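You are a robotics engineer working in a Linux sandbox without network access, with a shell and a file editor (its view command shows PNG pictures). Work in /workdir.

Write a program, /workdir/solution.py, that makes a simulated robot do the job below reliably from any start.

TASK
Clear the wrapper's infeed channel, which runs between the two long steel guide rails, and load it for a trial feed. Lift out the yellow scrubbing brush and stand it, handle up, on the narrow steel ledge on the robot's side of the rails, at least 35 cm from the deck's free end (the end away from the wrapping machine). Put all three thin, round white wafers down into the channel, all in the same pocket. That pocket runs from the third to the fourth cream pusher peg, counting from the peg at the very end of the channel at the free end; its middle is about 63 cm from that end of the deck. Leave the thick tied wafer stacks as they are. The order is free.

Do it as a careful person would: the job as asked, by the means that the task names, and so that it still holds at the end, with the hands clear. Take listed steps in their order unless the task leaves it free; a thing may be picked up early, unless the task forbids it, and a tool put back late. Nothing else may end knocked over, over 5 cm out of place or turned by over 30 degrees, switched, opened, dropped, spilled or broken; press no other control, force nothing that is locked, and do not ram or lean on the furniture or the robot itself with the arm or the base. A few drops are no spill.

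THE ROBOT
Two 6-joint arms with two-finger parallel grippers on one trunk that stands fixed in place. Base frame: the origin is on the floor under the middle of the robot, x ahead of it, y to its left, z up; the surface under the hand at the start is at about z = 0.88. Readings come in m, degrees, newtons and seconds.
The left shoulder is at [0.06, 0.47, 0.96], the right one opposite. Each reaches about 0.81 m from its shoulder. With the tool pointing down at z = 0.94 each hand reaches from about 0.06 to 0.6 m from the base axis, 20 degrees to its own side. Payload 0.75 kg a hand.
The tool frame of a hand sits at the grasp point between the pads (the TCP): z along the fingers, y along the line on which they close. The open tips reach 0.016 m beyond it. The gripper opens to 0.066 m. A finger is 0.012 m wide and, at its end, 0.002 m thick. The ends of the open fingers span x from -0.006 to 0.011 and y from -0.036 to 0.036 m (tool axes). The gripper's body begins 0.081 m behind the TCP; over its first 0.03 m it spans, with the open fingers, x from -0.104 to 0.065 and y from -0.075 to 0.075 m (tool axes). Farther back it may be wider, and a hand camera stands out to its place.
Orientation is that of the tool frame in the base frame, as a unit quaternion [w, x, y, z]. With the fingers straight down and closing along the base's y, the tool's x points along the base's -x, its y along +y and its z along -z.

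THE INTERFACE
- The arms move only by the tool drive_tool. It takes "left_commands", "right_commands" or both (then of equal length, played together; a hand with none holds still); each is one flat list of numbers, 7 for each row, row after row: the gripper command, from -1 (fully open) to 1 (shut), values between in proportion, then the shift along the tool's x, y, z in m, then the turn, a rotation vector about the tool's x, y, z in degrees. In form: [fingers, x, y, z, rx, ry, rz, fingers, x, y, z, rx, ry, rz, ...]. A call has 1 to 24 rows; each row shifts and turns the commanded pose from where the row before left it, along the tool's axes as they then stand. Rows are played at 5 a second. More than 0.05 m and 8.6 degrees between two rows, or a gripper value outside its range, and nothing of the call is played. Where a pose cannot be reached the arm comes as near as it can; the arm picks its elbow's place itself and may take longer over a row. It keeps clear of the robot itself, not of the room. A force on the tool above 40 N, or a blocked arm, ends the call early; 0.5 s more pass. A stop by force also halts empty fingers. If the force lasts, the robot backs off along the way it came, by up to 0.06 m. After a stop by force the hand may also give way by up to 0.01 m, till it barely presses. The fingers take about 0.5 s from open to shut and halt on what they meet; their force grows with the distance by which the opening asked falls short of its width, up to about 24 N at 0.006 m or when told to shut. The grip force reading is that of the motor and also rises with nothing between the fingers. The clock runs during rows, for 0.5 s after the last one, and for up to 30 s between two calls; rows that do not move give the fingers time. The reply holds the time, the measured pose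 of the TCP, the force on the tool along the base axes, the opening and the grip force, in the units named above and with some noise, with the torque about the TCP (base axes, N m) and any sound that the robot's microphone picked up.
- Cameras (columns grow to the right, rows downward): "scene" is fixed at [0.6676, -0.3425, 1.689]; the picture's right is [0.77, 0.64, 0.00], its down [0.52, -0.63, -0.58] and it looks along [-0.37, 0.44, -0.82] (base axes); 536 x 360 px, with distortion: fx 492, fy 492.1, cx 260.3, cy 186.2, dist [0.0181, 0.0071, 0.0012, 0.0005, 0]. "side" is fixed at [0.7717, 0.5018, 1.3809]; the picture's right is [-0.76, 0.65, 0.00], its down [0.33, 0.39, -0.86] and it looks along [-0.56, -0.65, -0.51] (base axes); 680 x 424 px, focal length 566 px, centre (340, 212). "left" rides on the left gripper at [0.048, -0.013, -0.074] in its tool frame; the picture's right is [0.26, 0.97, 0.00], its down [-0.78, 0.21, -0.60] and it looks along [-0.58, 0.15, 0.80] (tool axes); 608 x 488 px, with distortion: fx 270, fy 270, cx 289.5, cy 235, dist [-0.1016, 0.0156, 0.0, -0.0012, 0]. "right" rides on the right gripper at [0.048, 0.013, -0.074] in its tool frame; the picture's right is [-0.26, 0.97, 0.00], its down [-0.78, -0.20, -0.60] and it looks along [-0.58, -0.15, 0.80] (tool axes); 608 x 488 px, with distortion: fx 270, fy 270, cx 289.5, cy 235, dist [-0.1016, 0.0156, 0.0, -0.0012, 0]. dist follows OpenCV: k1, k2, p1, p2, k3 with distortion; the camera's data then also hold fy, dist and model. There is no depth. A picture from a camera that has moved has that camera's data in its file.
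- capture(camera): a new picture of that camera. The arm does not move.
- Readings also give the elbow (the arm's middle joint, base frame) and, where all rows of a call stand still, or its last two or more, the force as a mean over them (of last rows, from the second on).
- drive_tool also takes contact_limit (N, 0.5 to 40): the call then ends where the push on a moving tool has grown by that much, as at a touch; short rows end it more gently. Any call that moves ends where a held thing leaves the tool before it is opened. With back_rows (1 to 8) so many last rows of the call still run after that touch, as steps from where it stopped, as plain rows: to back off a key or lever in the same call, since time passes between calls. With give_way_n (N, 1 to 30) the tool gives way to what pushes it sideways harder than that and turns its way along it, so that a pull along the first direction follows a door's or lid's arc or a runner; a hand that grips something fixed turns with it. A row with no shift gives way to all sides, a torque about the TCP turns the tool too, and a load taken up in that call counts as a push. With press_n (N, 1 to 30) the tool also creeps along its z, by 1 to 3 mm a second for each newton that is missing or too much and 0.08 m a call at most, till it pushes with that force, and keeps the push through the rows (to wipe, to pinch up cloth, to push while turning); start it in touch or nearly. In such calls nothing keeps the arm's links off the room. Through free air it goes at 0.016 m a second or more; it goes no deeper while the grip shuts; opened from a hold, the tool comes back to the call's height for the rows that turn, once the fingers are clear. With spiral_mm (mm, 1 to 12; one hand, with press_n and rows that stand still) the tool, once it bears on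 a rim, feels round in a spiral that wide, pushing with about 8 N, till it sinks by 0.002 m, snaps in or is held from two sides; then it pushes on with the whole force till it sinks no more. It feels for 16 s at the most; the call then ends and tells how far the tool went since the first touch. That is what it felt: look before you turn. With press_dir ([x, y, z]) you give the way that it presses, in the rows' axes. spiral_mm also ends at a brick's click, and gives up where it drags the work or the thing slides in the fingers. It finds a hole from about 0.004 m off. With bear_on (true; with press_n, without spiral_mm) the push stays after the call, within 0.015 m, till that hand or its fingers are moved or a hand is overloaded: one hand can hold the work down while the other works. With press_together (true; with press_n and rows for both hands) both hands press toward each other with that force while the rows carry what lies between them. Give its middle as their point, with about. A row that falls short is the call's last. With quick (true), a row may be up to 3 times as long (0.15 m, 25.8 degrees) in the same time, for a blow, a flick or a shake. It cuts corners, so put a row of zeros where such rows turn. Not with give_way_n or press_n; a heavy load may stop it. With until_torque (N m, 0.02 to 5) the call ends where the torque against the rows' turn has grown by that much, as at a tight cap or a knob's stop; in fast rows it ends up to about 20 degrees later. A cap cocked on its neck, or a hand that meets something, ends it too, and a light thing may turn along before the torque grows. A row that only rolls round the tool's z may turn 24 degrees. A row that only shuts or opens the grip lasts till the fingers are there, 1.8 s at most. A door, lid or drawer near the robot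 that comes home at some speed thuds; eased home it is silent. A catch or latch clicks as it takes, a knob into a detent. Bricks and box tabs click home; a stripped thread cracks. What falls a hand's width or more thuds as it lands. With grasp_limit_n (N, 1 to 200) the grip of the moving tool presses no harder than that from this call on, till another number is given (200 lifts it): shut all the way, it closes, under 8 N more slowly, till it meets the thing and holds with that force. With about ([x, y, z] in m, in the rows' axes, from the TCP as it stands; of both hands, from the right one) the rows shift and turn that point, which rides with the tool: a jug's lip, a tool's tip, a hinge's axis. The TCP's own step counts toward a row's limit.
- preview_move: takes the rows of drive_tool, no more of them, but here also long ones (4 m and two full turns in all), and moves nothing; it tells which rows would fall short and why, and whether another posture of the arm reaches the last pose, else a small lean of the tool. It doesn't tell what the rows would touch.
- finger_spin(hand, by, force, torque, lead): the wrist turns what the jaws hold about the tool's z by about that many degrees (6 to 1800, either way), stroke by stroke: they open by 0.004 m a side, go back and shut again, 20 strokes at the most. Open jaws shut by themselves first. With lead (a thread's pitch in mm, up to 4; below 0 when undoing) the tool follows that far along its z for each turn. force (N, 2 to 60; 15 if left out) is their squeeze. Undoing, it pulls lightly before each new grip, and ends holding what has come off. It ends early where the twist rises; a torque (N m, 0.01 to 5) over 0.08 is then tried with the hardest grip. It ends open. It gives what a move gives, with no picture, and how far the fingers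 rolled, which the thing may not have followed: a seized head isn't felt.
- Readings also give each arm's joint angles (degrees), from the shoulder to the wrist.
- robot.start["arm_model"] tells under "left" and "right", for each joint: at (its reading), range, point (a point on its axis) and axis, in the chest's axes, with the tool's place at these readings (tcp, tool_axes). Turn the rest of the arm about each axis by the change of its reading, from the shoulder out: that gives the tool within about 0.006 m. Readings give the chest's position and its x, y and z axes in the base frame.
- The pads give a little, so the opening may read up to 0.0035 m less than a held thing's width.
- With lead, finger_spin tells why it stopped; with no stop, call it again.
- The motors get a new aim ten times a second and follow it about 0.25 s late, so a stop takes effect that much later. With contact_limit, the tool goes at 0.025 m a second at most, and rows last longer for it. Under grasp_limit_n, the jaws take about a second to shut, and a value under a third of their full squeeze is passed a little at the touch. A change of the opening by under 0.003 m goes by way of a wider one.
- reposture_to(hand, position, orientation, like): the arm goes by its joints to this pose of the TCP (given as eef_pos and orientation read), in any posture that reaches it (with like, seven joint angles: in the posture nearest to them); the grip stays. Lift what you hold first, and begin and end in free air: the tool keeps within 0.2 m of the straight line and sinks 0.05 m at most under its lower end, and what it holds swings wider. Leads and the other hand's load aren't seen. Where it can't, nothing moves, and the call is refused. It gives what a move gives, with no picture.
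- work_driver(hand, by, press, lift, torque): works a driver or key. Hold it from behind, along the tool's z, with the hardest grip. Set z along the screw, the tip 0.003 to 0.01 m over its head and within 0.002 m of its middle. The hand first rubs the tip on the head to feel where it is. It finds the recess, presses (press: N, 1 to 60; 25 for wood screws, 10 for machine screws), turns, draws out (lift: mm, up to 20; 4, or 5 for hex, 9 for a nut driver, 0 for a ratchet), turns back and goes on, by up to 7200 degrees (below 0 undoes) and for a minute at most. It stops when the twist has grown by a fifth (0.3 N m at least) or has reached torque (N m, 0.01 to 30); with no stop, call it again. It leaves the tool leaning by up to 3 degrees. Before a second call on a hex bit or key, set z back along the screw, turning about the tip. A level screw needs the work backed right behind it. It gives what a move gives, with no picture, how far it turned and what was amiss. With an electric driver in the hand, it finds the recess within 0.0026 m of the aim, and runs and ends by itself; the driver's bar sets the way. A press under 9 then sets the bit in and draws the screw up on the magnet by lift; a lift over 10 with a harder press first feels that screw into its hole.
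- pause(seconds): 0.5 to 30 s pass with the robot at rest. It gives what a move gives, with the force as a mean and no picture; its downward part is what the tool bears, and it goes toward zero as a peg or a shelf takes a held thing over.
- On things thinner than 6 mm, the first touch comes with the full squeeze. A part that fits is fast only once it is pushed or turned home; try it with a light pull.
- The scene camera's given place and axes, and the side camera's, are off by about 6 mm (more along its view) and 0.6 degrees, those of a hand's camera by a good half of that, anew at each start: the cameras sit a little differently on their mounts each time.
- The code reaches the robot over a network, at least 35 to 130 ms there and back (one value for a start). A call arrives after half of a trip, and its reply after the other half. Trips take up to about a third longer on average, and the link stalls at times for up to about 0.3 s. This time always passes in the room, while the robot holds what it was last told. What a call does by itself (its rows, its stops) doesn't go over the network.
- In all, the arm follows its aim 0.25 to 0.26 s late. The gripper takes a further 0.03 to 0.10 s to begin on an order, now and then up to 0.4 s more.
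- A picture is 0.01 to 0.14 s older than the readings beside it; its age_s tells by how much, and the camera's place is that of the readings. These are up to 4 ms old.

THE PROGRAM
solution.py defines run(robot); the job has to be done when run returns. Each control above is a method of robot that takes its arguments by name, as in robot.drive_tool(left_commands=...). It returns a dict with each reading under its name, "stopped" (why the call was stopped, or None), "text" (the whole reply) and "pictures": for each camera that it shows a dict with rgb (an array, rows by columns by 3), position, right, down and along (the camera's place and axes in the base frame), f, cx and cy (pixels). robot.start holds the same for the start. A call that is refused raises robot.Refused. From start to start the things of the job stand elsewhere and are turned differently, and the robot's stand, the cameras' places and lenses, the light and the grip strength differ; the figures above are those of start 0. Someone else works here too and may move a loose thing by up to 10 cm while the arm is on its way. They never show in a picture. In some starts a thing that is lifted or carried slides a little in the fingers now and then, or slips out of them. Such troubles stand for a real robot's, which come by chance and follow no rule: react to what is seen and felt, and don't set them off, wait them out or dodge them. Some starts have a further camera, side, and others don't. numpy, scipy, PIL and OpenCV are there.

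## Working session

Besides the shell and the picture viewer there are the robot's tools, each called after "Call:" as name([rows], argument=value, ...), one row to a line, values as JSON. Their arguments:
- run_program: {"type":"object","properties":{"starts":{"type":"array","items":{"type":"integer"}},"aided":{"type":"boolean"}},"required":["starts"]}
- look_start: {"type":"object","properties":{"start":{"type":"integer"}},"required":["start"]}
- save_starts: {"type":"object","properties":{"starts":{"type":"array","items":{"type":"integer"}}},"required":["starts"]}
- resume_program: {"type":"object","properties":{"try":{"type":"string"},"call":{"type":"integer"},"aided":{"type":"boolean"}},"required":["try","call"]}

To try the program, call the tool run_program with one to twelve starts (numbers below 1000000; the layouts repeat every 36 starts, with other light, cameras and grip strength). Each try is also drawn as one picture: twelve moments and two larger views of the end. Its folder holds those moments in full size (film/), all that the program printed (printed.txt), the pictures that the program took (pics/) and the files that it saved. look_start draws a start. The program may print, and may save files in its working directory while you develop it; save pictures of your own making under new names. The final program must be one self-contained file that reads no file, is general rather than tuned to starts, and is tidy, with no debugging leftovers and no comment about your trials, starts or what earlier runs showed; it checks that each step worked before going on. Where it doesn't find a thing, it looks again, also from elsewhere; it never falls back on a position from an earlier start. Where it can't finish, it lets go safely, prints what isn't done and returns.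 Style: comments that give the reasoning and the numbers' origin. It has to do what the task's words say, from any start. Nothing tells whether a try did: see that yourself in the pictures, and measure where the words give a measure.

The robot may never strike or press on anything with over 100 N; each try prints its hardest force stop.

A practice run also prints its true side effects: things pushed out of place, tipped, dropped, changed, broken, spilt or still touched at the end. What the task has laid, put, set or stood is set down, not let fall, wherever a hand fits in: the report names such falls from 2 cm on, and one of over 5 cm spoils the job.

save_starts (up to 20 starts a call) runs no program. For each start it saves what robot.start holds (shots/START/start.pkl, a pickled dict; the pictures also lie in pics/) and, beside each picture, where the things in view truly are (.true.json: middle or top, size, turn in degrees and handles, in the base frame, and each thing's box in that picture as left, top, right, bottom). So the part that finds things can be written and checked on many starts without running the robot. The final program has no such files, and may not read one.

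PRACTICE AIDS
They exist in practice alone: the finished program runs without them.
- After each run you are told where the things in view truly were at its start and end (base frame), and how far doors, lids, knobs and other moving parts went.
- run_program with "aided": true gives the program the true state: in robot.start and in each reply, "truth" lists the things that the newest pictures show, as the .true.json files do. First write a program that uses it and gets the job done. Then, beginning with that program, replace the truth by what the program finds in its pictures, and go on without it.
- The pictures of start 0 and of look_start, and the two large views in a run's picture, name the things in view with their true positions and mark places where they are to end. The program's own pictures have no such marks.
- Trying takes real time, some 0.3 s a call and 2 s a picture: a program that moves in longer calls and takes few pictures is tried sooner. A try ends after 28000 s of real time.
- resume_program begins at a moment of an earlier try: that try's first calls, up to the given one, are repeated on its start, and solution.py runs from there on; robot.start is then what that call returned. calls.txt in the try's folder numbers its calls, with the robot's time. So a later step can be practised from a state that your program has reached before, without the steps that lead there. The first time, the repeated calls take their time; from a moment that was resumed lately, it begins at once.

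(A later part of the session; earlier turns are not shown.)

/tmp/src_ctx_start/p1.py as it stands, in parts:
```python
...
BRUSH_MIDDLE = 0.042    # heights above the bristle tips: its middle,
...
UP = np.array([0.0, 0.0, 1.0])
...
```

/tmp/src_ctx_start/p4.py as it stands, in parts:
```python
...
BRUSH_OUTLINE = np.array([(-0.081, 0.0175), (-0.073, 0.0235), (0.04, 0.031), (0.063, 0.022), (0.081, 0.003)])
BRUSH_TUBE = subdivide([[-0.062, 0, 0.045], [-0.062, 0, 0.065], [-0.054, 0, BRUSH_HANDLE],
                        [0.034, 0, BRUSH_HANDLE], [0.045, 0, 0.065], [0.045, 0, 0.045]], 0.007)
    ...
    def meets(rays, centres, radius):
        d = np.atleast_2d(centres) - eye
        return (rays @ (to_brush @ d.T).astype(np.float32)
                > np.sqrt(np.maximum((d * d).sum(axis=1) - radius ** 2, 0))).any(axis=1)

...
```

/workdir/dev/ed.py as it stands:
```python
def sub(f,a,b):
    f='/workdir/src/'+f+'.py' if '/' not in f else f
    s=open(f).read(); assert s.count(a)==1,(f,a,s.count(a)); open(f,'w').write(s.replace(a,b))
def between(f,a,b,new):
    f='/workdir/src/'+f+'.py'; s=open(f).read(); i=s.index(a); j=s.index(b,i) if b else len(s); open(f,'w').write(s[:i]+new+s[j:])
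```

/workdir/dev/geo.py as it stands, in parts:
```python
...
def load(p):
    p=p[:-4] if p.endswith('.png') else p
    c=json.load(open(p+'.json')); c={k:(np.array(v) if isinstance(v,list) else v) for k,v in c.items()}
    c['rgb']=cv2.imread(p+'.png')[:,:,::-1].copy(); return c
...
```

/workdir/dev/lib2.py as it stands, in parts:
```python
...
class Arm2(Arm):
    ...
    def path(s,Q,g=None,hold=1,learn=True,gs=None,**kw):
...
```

View /tmp/v.png

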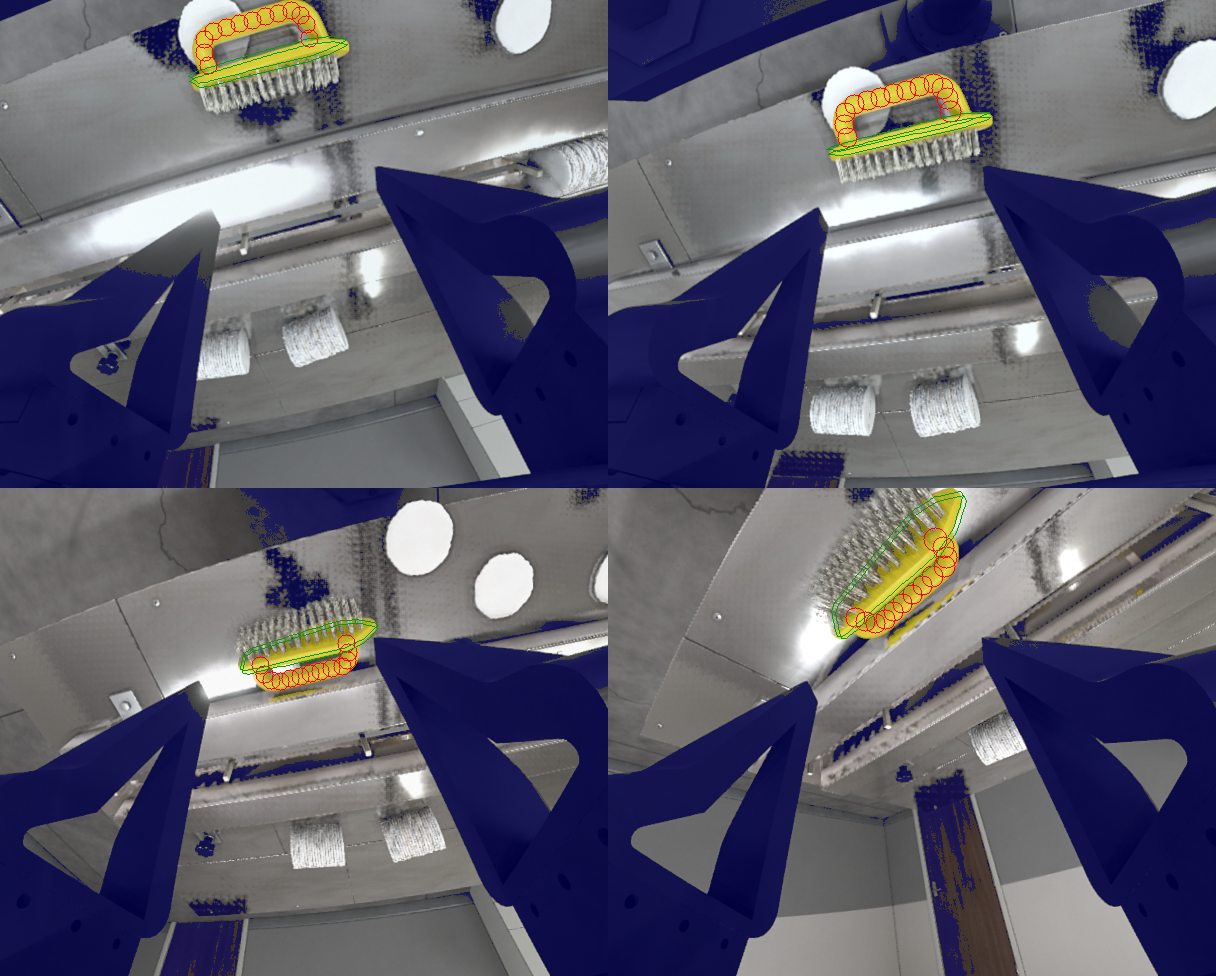

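```bash
cd /workdir && python3 - <<'P'
import sys; sys.path.insert(0,'dev')
from ed import *
between('p4',"    near = meets(rays, UP * BRUSH_MIDDLE","    return 9 * float(values[inside]",'''    def crosses(rays, z):
        reach = (z - eye[2]) / np.where(rays[:, 2], rays[:, 2], 1e-9)
        x, y = (eye[:2] + rays[:, :2] * reach[:, None]).T
        return (reach > 0) & (np.abs(y) < np.interp(x, *BRUSH_OUTLINE.T, left=0, right=0))

    near = meets(rays, UP * BRUSH_MIDDLE, 0.085) | (np.linalg.norm(eye) < 0.15)
    rays, values = rays[near], values[near]
    inside = meets(rays, BRUSH_TUBE, 0.012)
    rays = rays @ to_brush
    inside |= crosses(rays, 0.029) | crosses(rays, 0.036)
    if eye[2] < 0.0:        # from beneath, the bristles hide what is behind them
        inside &= ~(crosses(rays, 0.005) | crosses(rays, 0.018))
''')
P
cd dev; python3 t21.py | grep -v "tilt 0" ; python3 t16.py 020_start6 020_start0 019_start5 2>&1 | cut -c1-220
```

```text
rough cx err [4, 2, 4, 12, -2, -20, 4, 6, 12, 8, -12, 10, -2, -2, 0, 28, 0, 0, 10, 0, 2, 6, 20, 6, -20, -16, 0, 0, 0, 8, 8, 0, 4, -12, 2, -4]
020_start12 [80, 82, 84] tilt 46 q 0.92 err [-3. -4. -5.] handle [-3. -3. -5.] ang 3 ov [0.82, 0.98, 0.97]
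020_start25 [72, 74, 76, 78] tilt 100 q 0.71 err [1. 1. 7.] handle [2. 1. 6.] ang 4 ov [0.59, 0.61, 0.83, 0.77, 0.59, 0.62, 0.61, 0.58, 0.63, 0.61, 0.55, 0.77]
019_start29 [62, 64, 66, 68] tilt 59 q 0.79 err [ 2.  1. -1.] handle [-2. -0.  4.] ang 10 ov [0.71, 0.83, 0.72, 0.87]
019_start5 [74, 76, 78, 80] tilt 106 q 0.83 err [ 1.  1. -8.] handle [ 2.  0. -6.] ang 4 ov [0.84, 0.76, 0.81, 0.92, 0.77, 0.8, 0.71, 0.76, 0.85, 0.76, 0.74, 0.79]
020_start6
  72 slide [-3.  0.  3.] q 0.91 38493 up [ 0.01 -0.02  1.  ] tilt 1 centre err [ 1. -3. -4.] | true tilt 0 yaw 90.0 hc [ 0. -9. 33.] 0.4s
  106 slide [-2.  0.  2.] q 0.92 38709 up [0.   0.05 1.  ] tilt 3 centre err [ 2. -1. -3.] | true tilt 1 yaw 90.0 hc [ 0. -9. 33.] 0.4s
020_start0
  63 slide [ 1.  0. -1.] q 0.92 40761 up [-0.03 -0.    1.  ] tilt 2 centre err [ 1. -0.  1.] | true tilt 1 yaw 89.0 hc [  0. -10.  33.] 0.4s
  91 slide [ 3.  0. -3.] q 0.84 49365 up [-0.07 -0.04  1.  ] tilt 5 centre err [ 1. -0. -0.] | true tilt 2 yaw 89.0 hc [ -1. -10.  33.] 0.4s
019_start5
  67 slide [-8.  0. 16.] q 0.92 45639 up [ 0.49 -0.3   0.82] tilt 35 centre err [-2. -2.  0.] | true tilt 36 yaw 112.0 hc [ 20. -17.  22.] 0.5s
  69 slide [-7.  0. 15.] q 0.73 52281 up [ 0.82 -0.01  0.57] tilt 55 centre err [-5. -4.  3.] | true tilt 48 yaw 110.0 hc [ 28. -10.  18.] 0.7s
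```

```bash
cd /workdir && cat dev/t13.py dev/t9.py dev/t19.py dev/ed.py | head -120
```

```text
from t9 import *
def show(J,tag):
    t=time.time(); grips=[(a,g) for g in J.brush_grips() for a in J.arms if J.brush_approach(a,g) is not None]; t1=time.time()
    m=next(J.brush_moves(grips,J.brush_spots()),None)
    if m is None: print(tag,'NO',len(grips),'%.1fs'%(time.time()-t)); return
    a,g,y,legs=m; p,R=g.tool; ep,eR=a.pose(legs[-1][-1]); eb=eR@g.hold[1]
    depth=-(g.hold[0]+g.hold[1][:,2]*0.075)[2]
    print(tag,'%.2f %.2f'%(J.cx,J.y0),a.name[0],'Y %.2f'%(y-J.y0),len(J.in_brush_way(y)),'body' if g.width>0.03 else 'd%2.0f'%(depth*1000),R[:,2].round(2),'cam %.2f'%R[2,0],'cost %.1f'%g.cost,'end yaw %.0f tilt %.0f X %.3f'%(np.degrees(np.arctan2(eb[1,0],eb[0,0])),np.degrees(np.arccos(min(1,eb[2,2]))),(ep+eR@g.hold[0])[0]-J.cx),[len(l) for l in legs],len(grips),'%.1f+%.1fs'%(t1-t,time.time()-t1))
if __name__=='__main__':
  for n in map(int,sys.argv[1:]): show(job(n),n)
import sys; sys.path.insert(0,'/workdir/dev')
from off import *
def layout(n):
    T={}
    for f in glob.glob(f'/workdir/shots/{n}/pics/*.true.json'):
        for t in json.load(open(f))['things']:
            if 'centre' in t: T[(t['name'],tuple(t['centre']))]=t
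    return [np.array(k[1][:2]) for k in T if k[0]=='single sago wafer'],[T[k] for k in T if k[0]=='scrubbing brush'][0],OFFS[str(n)]
def job(n):
    W,B,(cx,y0)=layout(n); J=S.Job(types.SimpleNamespace(start=pickle.load(open(f'/workdir/shots/{n}/start.pkl','rb'))))
    J.cx,J.y0,J.wafers=cx,y0,W; J.brush_measured=True; J.brush=(np.r_[B['centre'][:2],0.88],S.turn(2,B['yaw'])); return J
if __name__=='__main__':
  for n in (map(int,sys.argv[1:]) if sys.argv[1:] else range(36)):
    t=time.time(); J=job(n); print(n,'%.2f %.2f'%(J.cx,J.y0),end=' ')
    arms=J.arms if J.brush[0][1]>0 else J.arms[::-1]
    ch=next(((a,y) for y in J.brush_spots() for a in arms if J.plan_brush(a,y)),None)
    if ch is None: print('NO BRUSH'); continue
    a,y=ch; print(a.name[0],'Y %.2f'%(y-J.y0),'block',len(J.in_brush_way(y)),J.plan_brush(a,y)[1][:,2].round(2),end=' ')
    J.brush=(np.array([J.cx+S.BRUSH_X,y,0.88]),S.turn(2,90))
    try: J.choose_loader()
    except S.Setback: print('NO LOADER'); continue
    R,_,dn,*_=J.lay_poses(J.loader,*J.lay_pose); print(J.loader.name[0],J.lay_pose,'w%d tip%d'%(J.lay_width*1000,1000*((dn+R@[0,-J.loader.side*J.lay_width/2,0.016])[2]-0.88)),end=' '); t1=time.time()
    ys=np.arange(-0.24,0.25,0.03); print(''.join('0' if J.plan_pinch(np.array([J.cx+S.EDGE+S.INSET,y]),S.INSET,[0]) else '.' for y in ys),''.join('0' if J.plan_pinch(np.array([J.cx+S.RAIL_FOOT+S.INSET,J.y0+y]),S.INSET) else '.' for y in np.arange(-0.09,0.1,0.03)),'%.1f %.1fs'%(t1-t,time.time()-t1))
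from t13 import *
def pose(J,X,y,z,yaw,roll): return S.brush_pose(np.array([J.cx+X,y,z,yaw,roll,0]))
for n in map(int,sys.argv[1:]):
    J=job(n); J.wafers=[]; y=J.brush[0][1]; s=np.sign(y); y2=J.y0+(0.27 if y>-0.05 else -0.17)
    for tag,a in dict(chan_far=(0.013,y,0.924,90,59),chan_near=(-0.013,y,0.924,90,-59),rail=(-0.075,y,0.967,90,0),railside=(-0.07,y,0.951,90,106),
        lie_far=(-0.16,y,0.906,90,106),lie_near=(-0.19,y,0.906,90,-106),lie_far2=(-0.16,y2,0.906,90,106),lie_near2=(-0.19,y2,0.906,90,-106),lean=(-0.125,y,0.94,90,-50)).items():
        J.brush=pose(J,*a); show(J,'%d %-9s'%(n,tag))
def sub(f,a,b):
    f='/workdir/src/'+f+'.py' if '/' not in f else f
    s=open(f).read(); assert s.count(a)==1,(f,a,s.count(a)); open(f,'w').write(s.replace(a,b))
def between(f,a,b,new):
    f='/workdir/src/'+f+'.py'; s=open(f).read(); i=s.index(a); j=s.index(b,i) if b else len(s); open(f,'w').write(s[:i]+new+s[j:])
```

```bash
cd /workdir && python3 - <<'P'
import sys; sys.path.insert(0,'dev')
from ed import *
sub('dev/t13.py',"[len(l) for l in legs],len(grips)","'q2',[int(l[:,2].min()) for l in legs if len(l)],len(grips)")
P
cd dev; python3 t13.py $(seq 0 35) | cut -c1-170
```

```text
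0 0.55 0.03 l Y 0.27 0 d12 [ 0.23 -0.65 -0.72] cam 0.62 cost 2.5 end yaw 90 tilt 0 X -0.166 q2 [38, 47, 91, 127] 42 0.3+4.1s
1 0.60 0.08 l Y 0.29 0 d12 [ 0.31 -0.64 -0.71] cam 0.58 cost 2.9 end yaw 90 tilt 0 X -0.166 q2 [36, 46, 94, 121] 22 0.2+1.5s
2 0.55 -0.02 l Y 0.29 0 d12 [ 0.26 -0.76 -0.59] cam -0.69 cost 3.8 end yaw 90 tilt 0 X -0.166 q2 [34, 44, 89, 130] 44 0.3+4.1s
3 0.65 0.23 l Y 0.27 0 d12 [ 0.23 -0.65 -0.72] cam 0.62 cost 2.5 end yaw 90 tilt 0 X -0.166 q2 [31, 44, 97, 99] 30 0.2+6.6s
4 0.60 0.08 l Y 0.27 0 d12 [ 0.31 -0.64 -0.71] cam 0.58 cost 2.9 end yaw 90 tilt 0 X -0.166 q2 [36, 46, 94, 121] 22 0.2+1.9s
5 0.65 -0.17 r Y -0.17 1 d12 [ 0.34  0.62 -0.71] cam 0.58 cost 2.9 end yaw 90 tilt 0 X -0.166 q2 [31, 43, 96, 110] 22 0.2+0.3s
6 0.55 -0.07 r Y -0.17 1 d16 [ 0.    0.67 -0.74] cam 0.67 cost 1.2 end yaw 90 tilt 0 X -0.166 q2 [32, 43, 93, 115] 40 0.3+0.2s
7 0.65 0.23 l Y 0.27 0 d12 [ 0.23 -0.65 -0.72] cam 0.62 cost 2.5 end yaw 90 tilt 0 X -0.166 q2 [31, 44, 97, 99] 30 0.2+6.6s
8 0.55 -0.07 r Y -0.17 1 d16 [ 0.    0.67 -0.74] cam 0.67 cost 1.2 end yaw 90 tilt 0 X -0.166 q2 [32, 43, 93, 115] 40 0.3+0.2s
9 0.65 0.23 l Y 0.27 0 d12 [ 0.23 -0.65 -0.72] cam 0.62 cost 2.5 end yaw 90 tilt 0 X -0.166 q2 [31, 44, 97, 99] 30 0.2+6.4s
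10 0.65 0.23 l Y 0.27 0 d12 [ 0.23 -0.65 -0.72] cam 0.62 cost 2.5 end yaw 90 tilt 0 X -0.166 q2 [31, 44, 97, 99] 30 0.2+6.6s
11 0.55 -0.07 r Y -0.17 1 d16 [ 0.    0.67 -0.74] cam 0.67 cost 1.2 end yaw 90 tilt 0 X -0.166 q2 [32, 43, 93, 115] 40 0.3+0.2s
12 0.60 -0.12 r Y -0.17 1 d16 [ 0.16  0.66 -0.73] cam 0.65 cost 1.8 end yaw 90 tilt 0 X -0.166 q2 [35, 45, 96, 113] 34 0.2+0.3s
13 0.60 -0.22 r Y -0.17 1 d12 [ 0.2   0.25 -0.95] cam 0.25 cost 1.1 end yaw 90 tilt 0 X -0.166 q2 [36, 46, 95, 111] 48 0.3+0.2s
14 0.55 0.03 l Y 0.43 0 d12 [ 0.23 -0.65 -0.72] cam 0.62 cost 2.5 end yaw 90 tilt 0 X -0.166 q2 [38, 47, 91, 123] 42 0.3+1.0s
15 0.55 0.13 l Y 0.27 0 d12 [ 0.2  -0.25 -0.95] cam 0.25 cost 1.1 end yaw 90 tilt 0 X -0.166 q2 [32, 42, 89, 121] 52 0.3+3.0s
16 0.55 -0.07 r Y -0.17 1 d16 [ 0.    0.67 -0.74] cam 0.67 cost 1.2 end yaw 90 tilt 0 X -0.166 q2 [32, 43, 93, 115] 40 0.3+0.2s
17 0.55 0.23 l Y 0.27 0 d16 [-0.   -0.26 -0.97] cam 0.26 cost -0.1 end yaw 90 tilt 0 X -0.166 q2 [42, 51, 96, 112] 74 0.3+0.4s
18 0.60 -0.12 r Y -0.17 1 d16 [ 0.16  0.66 -0.73] cam 0.65 cost 1.8 end yaw 90 tilt 0 X -0.166 q2 [35, 45, 96, 113] 34 0.3+0.3s
19 0.55 0.03 l Y 0.27 0 d12 [ 0.23 -0.65 -0.72] cam 0.62 cost 2.5 end yaw 90 tilt 0 X -0.166 q2 [38, 47, 91, 127] 42 0.3+4.3s
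20 0.60 -0.07 r Y -0.17 0 d12 [ 0.31  0.64 -0.71] cam 0.58 cost 2.9 end yaw 90 tilt 0 X -0.166 q2 [39, 48, 95, 117] 24 0.2+0.3s
21 0.60 -0.22 r Y -0.17 0 d12 [ 0.2   0.25 -0.95] cam 0.25 cost 1.1 end yaw 90 tilt 0 X -0.166 q2 [36, 46, 95, 111] 48 0.3+0.2s
22 0.55 0.03 l Y 0.27 0 d12 [ 0.23 -0.65 -0.72] cam 0.62 cost 2.5 end yaw 90 tilt 0 X -0.166 q2 [38, 47, 91, 127] 42 0.3+4.9s
23 0.60 0.18 l Y 0.27 0 d12 [ 0.18 -0.49 -0.85] cam 0.48 cost 1.6 end yaw 90 tilt 0 X -0.166 q2 [36, 46, 95, 111] 40 0.3+2.1s
24 0.55 -0.07 r Y -0.17 0 d16 [ 0.01  0.67 -0.74] cam 0.67 cost 1.2 end yaw -90 tilt 0 X -0.166 q2 [43, 52, 95, 115] 50 0.3+0.6s
25 0.55 -0.17 r Y -0.17 1 d16 [ 0.    0.5  -0.87] cam 0.50 cost 0.5 end yaw 90 tilt 0 X -0.166 q2 [47, 55, 99, 116] 63 0.3+0.6s
26 0.55 0.13 l Y 0.27 0 d12 [ 0.2  -0.25 -0.95] cam 0.25 cost 1.1 end yaw 90 tilt 0 X -0.166 q2 [32, 42, 89, 121] 52 0.3+3.0s
27 0.55 0.03 l Y 0.27 0 d12 [ 0.23 -0.65 -0.72] cam 0.62 cost 2.5 end yaw 90 tilt 0 X -0.166 q2 [38, 47, 91, 127] 42 0.3+4.5s
28 0.55 0.13 l Y 0.27 0 d12 [ 0.2  -0.25 -0.95] cam 0.25 cost 1.1 end yaw 90 tilt 0 X -0.166 q2 [32, 42, 89, 121] 52 0.3+2.9s
29 0.55 -0.17 r Y -0.17 2 d16 [-0.08  0.49 -0.87] cam 0.50 cost 0.5 end yaw 90 tilt 0 X -0.166 q2 [39, 50, 100, 116] 59 0.4+0.3s
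30 0.55 0.03 l Y 0.27 0 d12 [ 0.23 -0.65 -0.72] cam 0.62 cost 2.5 end yaw 90 tilt 0 X -0.166 q2 [38, 47, 91, 127] 42 0.3+4.8s
31 0.55 -0.07 r Y -0.17 1 d16 [ 0.    0.67 -0.74] cam 0.67 cost 1.2 end yaw 90 tilt 0 X -0.166 q2 [32, 43, 93, 115] 40 0.3+0.2s
32 0.65 0.13 l Y 0.27 0 d 8 [ 0.45 -0.6  -0.66] cam 0.50 cost 3.8 end yaw 90 tilt 0 X -0.166 q2 [38, 48, 96, 116] 13 0.2+3.8s
33 0.55 0.23 l Y 0.27 0 d16 [ 0.  0. -1.] cam 0.00 cost -0.3 end yaw 90 tilt 0 X -0.166 q2 [38, 48, 93, 113] 84 0.4+0.4s
34 0.70 0.28 l Y 0.27 0 d 8 [ 0.5  -0.43 -0.75] cam 0.36 cost 3.3 end yaw 90 tilt 0 X -0.166 q2 [33, 45, 97, 98] 10 0.2+2.6s
35 0.55 0.03 l Y 0.27 0 d12 [ 0.23 -0.65 -0.72] cam 0.62 cost 2.5 end yaw 90 tilt 0 X -0.166 q2 [38, 47, 91, 127] 42 0.3+4.1s
```

```bash
cd /workdir && grep -n -B6 -A14 "STOP" runs/020_start15/printed.txt | cut -c1-200; cd dev; cat > t22.py <<'P'
from off import *
for d in sorted(glob.glob('/workdir/runs/01[5-9]*')+glob.glob('/workdir/runs/02*')):
    try: st,views,log=pickle.load(open(d+'/log.pkl','rb'))
    except Exception as e: continue
    out=[]
    for n,k,r in log:
        a='left' if 'left_commands' in k else 'right'; f=np.linalg.norm(r[a+'_contact_force'])
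        if f>26 or r['stopped']: out.append('#%d %.0fN q2=%.0f w=%.0f%s'%(n,f,r[a+'_joint angles'][3],1000*r[a+'_grip_width'],' STOP' if r['stopped'] else ''))
    print(d.split('/')[-1],' | '.join(out)[:230])
P
python3 t22.py
```

```text
15-        TRUE brush [0.549 0.121 0.922] tilt 0 yaw 90.0
16-   MOVE left w 0.022 op 0.048 d16 [ 0.   -0.5  -0.87] -> [0.38  0.396 0.894] x [-0.  1.  0.] up [-0. -0.  1.] [6, 10, 16, 2]
17-        TRUE brush [0.551 0.123 0.994] tilt 1 yaw 91.0
18-   HELD up [0.04 0.04 1.  ] slide [0. 0. 0.] w 0.0203
19-   INJECT at 8 of 10 [0.3967 0.114  1.0141]
20-        TRUE brush [0.544 0.123 0.994] tilt 1 yaw 90.0
21:   STOP #56 stopped in row 3 (left hand): the force on the tool passed its limit at 40 N (the readings are from after the stop); the commanded pose is now the measured one
22-Setback: the left arm stopped in row 3 (left hand): the force on the tool passed its limit at 40 N (the readings are from after the stop); the commanded pose is now the measured one
23-  88.7 #56 >recover
24-        TRUE brush [0.547 0.122 0.922] tilt 0 yaw 90.0
25-  98.6 #59 >move_brush
26-  98.6 #59  >find_brush
27-   brush X -0.001 [0.545 0.122 0.922] [-0.  1.  0.] [0. 0. 1.]
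28- 107.2 #65  >search_ledge 3
29- 107.2 #65  >carry_brush {np.float64(-0.04399999999999951): np.float64(5.926680000000019), np.float64(-0.02399999999999952): np.float64(7.151), np.float64(-0.003999999999999532): np.float64(7.131),
30-   MOVE left w 0.022 op 0.048 d16 [ 0.   -0.5  -0.87] -> [0.38  0.396 0.894] x [-0.  1.  0.] up [-0. -0.  1.] [6, 10, 16, 2]
31-        TRUE brush [0.548 0.12  0.922] tilt 0 yaw 90.0
32-   MOVE left w 0.022 op 0.048 d16 [ 0.   -0.5  -0.87] -> [0.38  0.396 0.894] x [-0.  1.  0.] up [-0. -0.  1.] [6, 10, 16, 2]
33-        TRUE brush [0.548 0.122 0.992] tilt 1 yaw 91.0
34-   HELD up [0.05 0.05 1.  ] slide [-2.  0.  3.] w 0.0209
35-        TRUE brush [0.382 0.122 0.992] tilt 0 yaw 90.0
015_start0 #10 26N q2=59 w=66 | #24 27N q2=42 w=66 | #28 26N q2=60 w=66 | #43 30N q2=29 w=66 | #45 27N q2=38 w=66 | #54 28N q2=47 w=54 | #55 29N q2=46 w=54 | #70 30N q2=29 w=0 | #108 27N q2=51 w=3 | #112 30N q2=56 w=48 | #114 31N q2=28 w=66 
015_start14 #14 32N q2=28 w=66 | #24 29N q2=43 w=66 | #28 26N q2=60 w=66 | #32 30N q2=27 w=66 | #41 27N q2=44 w=66 | #45 28N q2=41 w=66 | #55 31N q2=32 w=66 | #66 28N q2=45 w=66 | #120 29N q2=48 w=3 | #121 27N q2=46 w=3 | #122 27N q2=44 w=3 |
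015_start32 #6 26N q2=42 w=66 | #14 31N q2=36 w=66 | #18 30N q2=40 w=66 | #24 29N q2=44 w=66 | #26 27N q2=57 w=66 | #28 26N q2=46 w=66 | #32 29N q2=28 w=66 | #36 33N q2=37 w=66 | #38 28N q2=49 w=66 | #39 29N q2=51 w=66 | #64 27N q2=56 w=65 | 
015_start5 #6 27N q2=50 w=66 | #14 35N q2=37 w=66 | #18 32N q2=42 w=66 | #24 29N q2=50 w=66 | #36 34N q2=41 w=66 | #38 29N q2=54 w=66 | #39 27N q2=54 w=66 | #43 36N q2=35 w=66 | #45 34N q2=44 w=66 | #72 28N q2=53 w=66 | #74 29N q2=53 w=54 | 
016_start5 #6 27N q2=51 w=66 | #10 34N q2=29 w=66 | #18 28N q2=42 w=66 | #24 28N q2=51 w=66 | #26 35N q2=31 w=66 | #32 35N q2=38 w=66 | #36 34N q2=41 w=66 | #38 30N q2=55 w=66 | #39 29N q2=55 w=66 | #43 34N q2=36 w=66 | #45 37N q2=44 w=66 | 
017_start12 #8 29N q2=46 w=66 | #14 30N q2=46 w=66 | #26 32N q2=45 w=66 | #32 33N q2=44 w=66 | #38 31N q2=45 w=66 | #39 28N q2=40 w=66 | #41 31N q2=55 w=66 | #43 33N q2=43 w=66 | #45 27N q2=59 w=66 | #59 28N q2=51 w=66 | #63 27N q2=48 w=48 | 
017_start2 #6 31N q2=42 w=66 | #10 27N q2=59 w=66 | #24 30N q2=41 w=66 | #26 27N q2=50 w=66 | #28 28N q2=59 w=66 | #43 29N q2=49 w=66 | #52 31N q2=47 w=48 | #135 29N q2=44 w=3 | #136 32N q2=40 w=3 | #138 33N q2=50 w=48 | #190 31N q2=44 w=3 |
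017_start29 #6 29N q2=42 w=66 | #8 29N q2=48 w=66 | #14 27N q2=57 w=66 | #24 30N q2=41 w=66 | #26 27N q2=58 w=66 | #32 26N q2=58 w=66 | #65 33N q2=42 w=22 | #67 31N q2=58 w=48 | #70 31N q2=41 w=66 | #103 30N q2=44 w=66 | #109 32N q2=42 w=66 |
017_start3 #6 26N q2=40 w=66 | #18 29N q2=36 w=66 | #24 27N q2=39 w=66 | #32 31N q2=34 w=66 | #36 30N q2=38 w=66 | #44 26N q2=48 w=66 | #46 29N q2=37 w=66 | #48 28N q2=50 w=66 | #49 28N q2=57 w=66 | #92 31N q2=30 w=0 | #107 28N q2=39 w=66 | 
017_start32 #14 31N q2=36 w=66 | #18 30N q2=40 w=66 | #26 27N q2=57 w=66 | #28 28N q2=45 w=66 | #32 35N q2=28 w=66 | #36 34N q2=38 w=66 | #38 30N q2=48 w=66 | #39 29N q2=49 w=66 | #46 32N q2=29 w=66 | #49 27N q2=62 w=66 | #53 27N q2=53 w=48 |
017_start34 #4 31N q2=40 w=66 | #6 28N q2=64 w=66 | #8 33N q2=37 w=66 | #10 31N q2=54 w=66 | #16 32N q2=38 w=66 | #20 32N q2=42 w=66 | #22 26N q2=65 w=66 | #24 34N q2=38 w=66 | #26 31N q2=55 w=66 | #28 34N q2=40 w=66 | #32 35N q2=35 w=66 | #4
017_start5 #10 35N q2=29 w=66 | #18 34N q2=42 w=66 | #24 28N q2=51 w=66 | #26 36N q2=31 w=66 | #36 34N q2=41 w=66 | #43 35N q2=36 w=66 | #45 26N q2=44 w=66 | #58 34N q2=40 w=66 | #79 30N q2=57 w=48 | #95 31N q2=46 w=66 | #99 33N q2=41 w=66 |
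017_start8 #6 31N q2=37 w=66 | #8 28N q2=50 w=66 | #10 28N q2=57 w=66 | #14 26N q2=55 w=66 | #24 34N q2=36 w=66 | #26 30N q2=46 w=66 | #28 28N q2=57 w=66 | #41 27N q2=49 w=66 | #45 27N q2=43 w=66 | #78 37N q2=38 w=23 | #79 36N q2=38 w=23 | #
018_start32 #6 27N q2=42 w=66 | #18 30N q2=40 w=66 | #30 35N q2=28 w=66 | #36 34N q2=39 w=66 | #38 30N q2=48 w=66 | #39 30N q2=50 w=66 | #46 29N q2=52 w=66 | #54 27N q2=52 w=48 | #55 27N q2=50 w=22 | #75 29N q2=43 w=66
018_start34 #4 28N q2=41 w=66 | #6 27N q2=63 w=66 | #8 33N q2=37 w=66 | #10 31N q2=53 w=66 | #12 30N q2=42 w=66 | #16 33N q2=37 w=66 | #20 32N q2=42 w=66 | #22 28N q2=65 w=66 | #24 34N q2=38 w=66 | #26 31N q2=55 w=66 | #40 30N q2=47 w=66 | #4
018_start5 #10 33N q2=30 w=66 | #18 34N q2=42 w=66 | #24 28N q2=50 w=66 | #26 35N q2=31 w=66 | #36 34N q2=41 w=66 | #41 27N q2=56 w=66 | #45 37N q2=44 w=66 | #63 29N q2=56 w=48 | #66 27N q2=69 w=21 | #86 26N q2=61 w=66
019_start29 #6 30N q2=41 w=66 | #8 29N q2=49 w=66 | #10 27N q2=57 w=66 | #26 29N q2=49 w=66 | #32 27N q2=58 w=66 | #41 31N q2=35 w=66 | #43 32N q2=43 w=66 | #49 32N q2=50 w=66 | #58 18N q2=78 w=0 STOP | #81 33N q2=44 w=66 | #87 28N q2=47 w=48
019_start32 #6 26N q2=42 w=66 | #26 27N q2=57 w=66 | #28 29N q2=46 w=66 | #38 31N q2=47 w=66 | #44 30N q2=53 w=66 | #46 29N q2=42 w=66 | #48 29N q2=58 w=66 | #53 28N q2=51 w=48
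019_start34 #4 31N q2=40 w=66 | #6 27N q2=64 w=66 | #10 29N q2=53 w=66 | #12 26N q2=42 w=66 | #20 33N q2=42 w=66 | #24 34N q2=38 w=66 | #26 30N q2=55 w=66 | #28 27N q2=40 w=66 | #32 30N q2=36 w=66 | #40 30N q2=48 w=66 | #42 34N q2=33 w=66 | #
019_start5 #14 35N q2=37 w=66 | #18 34N q2=42 w=66 | #26 36N q2=31 w=66 | #36 34N q2=41 w=66 | #38 29N q2=54 w=66 | #39 27N q2=54 w=66 | #41 26N q2=55 w=66 | #43 35N q2=36 w=66 | #64 30N q2=56 w=48 | #75 28N q2=46 w=66 | #89 32N q2=34 w=66 |
019_start68 #14 31N q2=35 w=66 | #18 29N q2=38 w=66 | #26 26N q2=56 w=66 | #28 29N q2=44 w=66 | #30 29N q2=61 w=66 | #32 34N q2=37 w=66 | #36 36N q2=35 w=66 | #38 29N q2=50 w=66 | #39 28N q2=53 w=66 | #42 26N q2=42 w=66 | #44 29N q2=56 w=66 |
019_start70 #8 29N q2=48 w=66 | #10 31N q2=30 w=66 | #16 33N q2=37 w=66 | #20 29N q2=49 w=66 | #22 26N q2=70 w=66 | #24 30N q2=46 w=66 | #28 34N q2=50 w=66 | #32 30N q2=39 w=66 | #34 33N q2=37 w=66 | #40 30N q2=46 w=66 | #42 34N q2=32 w=66 | 
020_start0 #6 29N q2=41 w=66 | #10 27N q2=59 w=66 | #45 28N q2=42 w=66 | #60 27N q2=53 w=48 | #62 32N q2=41 w=22 | #82 28N q2=50 w=48 | #83 27N q2=49 w=48 | #89 30N q2=51 w=20 | #90 31N q2=44 w=20 | #92 26N q2=64 w=20
020_start1 #8 30N q2=43 w=66 | #14 31N q2=43 w=66 | #26 28N q2=42 w=66 | #32 28N q2=44 w=66 | #52 29N q2=52 w=48 | #54 32N q2=38 w=20 | #56 28N q2=62 w=20 | #60 27N q2=55 w=0 | #63 33N q2=31 w=66 | #69 27N q2=52 w=66 | #70 33N q2=32 w=66 | #
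020_start12 #8 30N q2=45 w=66 | #14 30N q2=46 w=66 | #26 32N q2=45 w=66 | #32 33N q2=45 w=66 | #41 32N q2=33 w=66 | #43 35N q2=38 w=66 | #47 32N q2=43 w=66 | #49 29N q2=59 w=66 | #68 26N q2=56 w=48 | #72 30N q2=63 w=24 | #76 27N q2=58 w=0 | #
020_start15 #8 34N q2=42 w=66 | #10 27N q2=55 w=66 | #24 34N q2=29 w=66 | #26 33N q2=42 w=66 | #28 31N q2=54 w=66 | #32 29N q2=53 w=66 | #42 31N q2=37 w=66 | #44 34N q2=48 w=66 | #46 35N q2=27 w=66 | #54 38N q2=33 w=20 | #56 33N q2=37 w=20 ST
020_start17 #10 26N q2=58 w=66 | #24 34N q2=41 w=66 | #26 30N q2=50 w=66 | #28 28N q2=58 w=66 | #32 27N q2=59 w=66 | #44 27N q2=47 w=66 | #48 29N q2=46 w=66 | #54 30N q2=44 w=20 | #59 26N q2=87 w=24 | #78 28N q2=56 w=66 | #101 27N q2=115 w=19
020_start25 #14 31N q2=34 w=66 | #32 32N q2=34 w=66 | #39 27N q2=50 w=66 | #43 30N q2=43 w=66 | #45 32N q2=29 w=66 | #58 32N q2=36 w=66 | #60 34N q2=46 w=48 | #64 34N q2=32 w=20 | #71 27N q2=39 w=66 | #86 28N q2=46 w=66
020_start3 #6 26N q2=39 w=66 | #14 28N q2=36 w=66 | #18 30N q2=36 w=66 | #24 27N q2=39 w=66 | #32 32N q2=34 w=66 | #36 30N q2=37 w=66 | #44 28N q2=47 w=66 | #46 28N q2=37 w=66 | #55 29N q2=34 w=22 | #57 28N q2=59 w=22 | #65 30N q2=29 w=66 | 
020_start6 #6 32N q2=41 w=66 | #14 27N q2=58 w=66 | #24 28N q2=42 w=66 | #26 27N q2=51 w=66 | #28 27N q2=59 w=66 | #64 27N q2=50 w=66 | #71 34N q2=38 w=23 | #75 32N q2=40 w=47 | #78 29N q2=46 w=64 | #86 28N q2=49 w=48 | #92 32N q2=30 w=0 | #
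```

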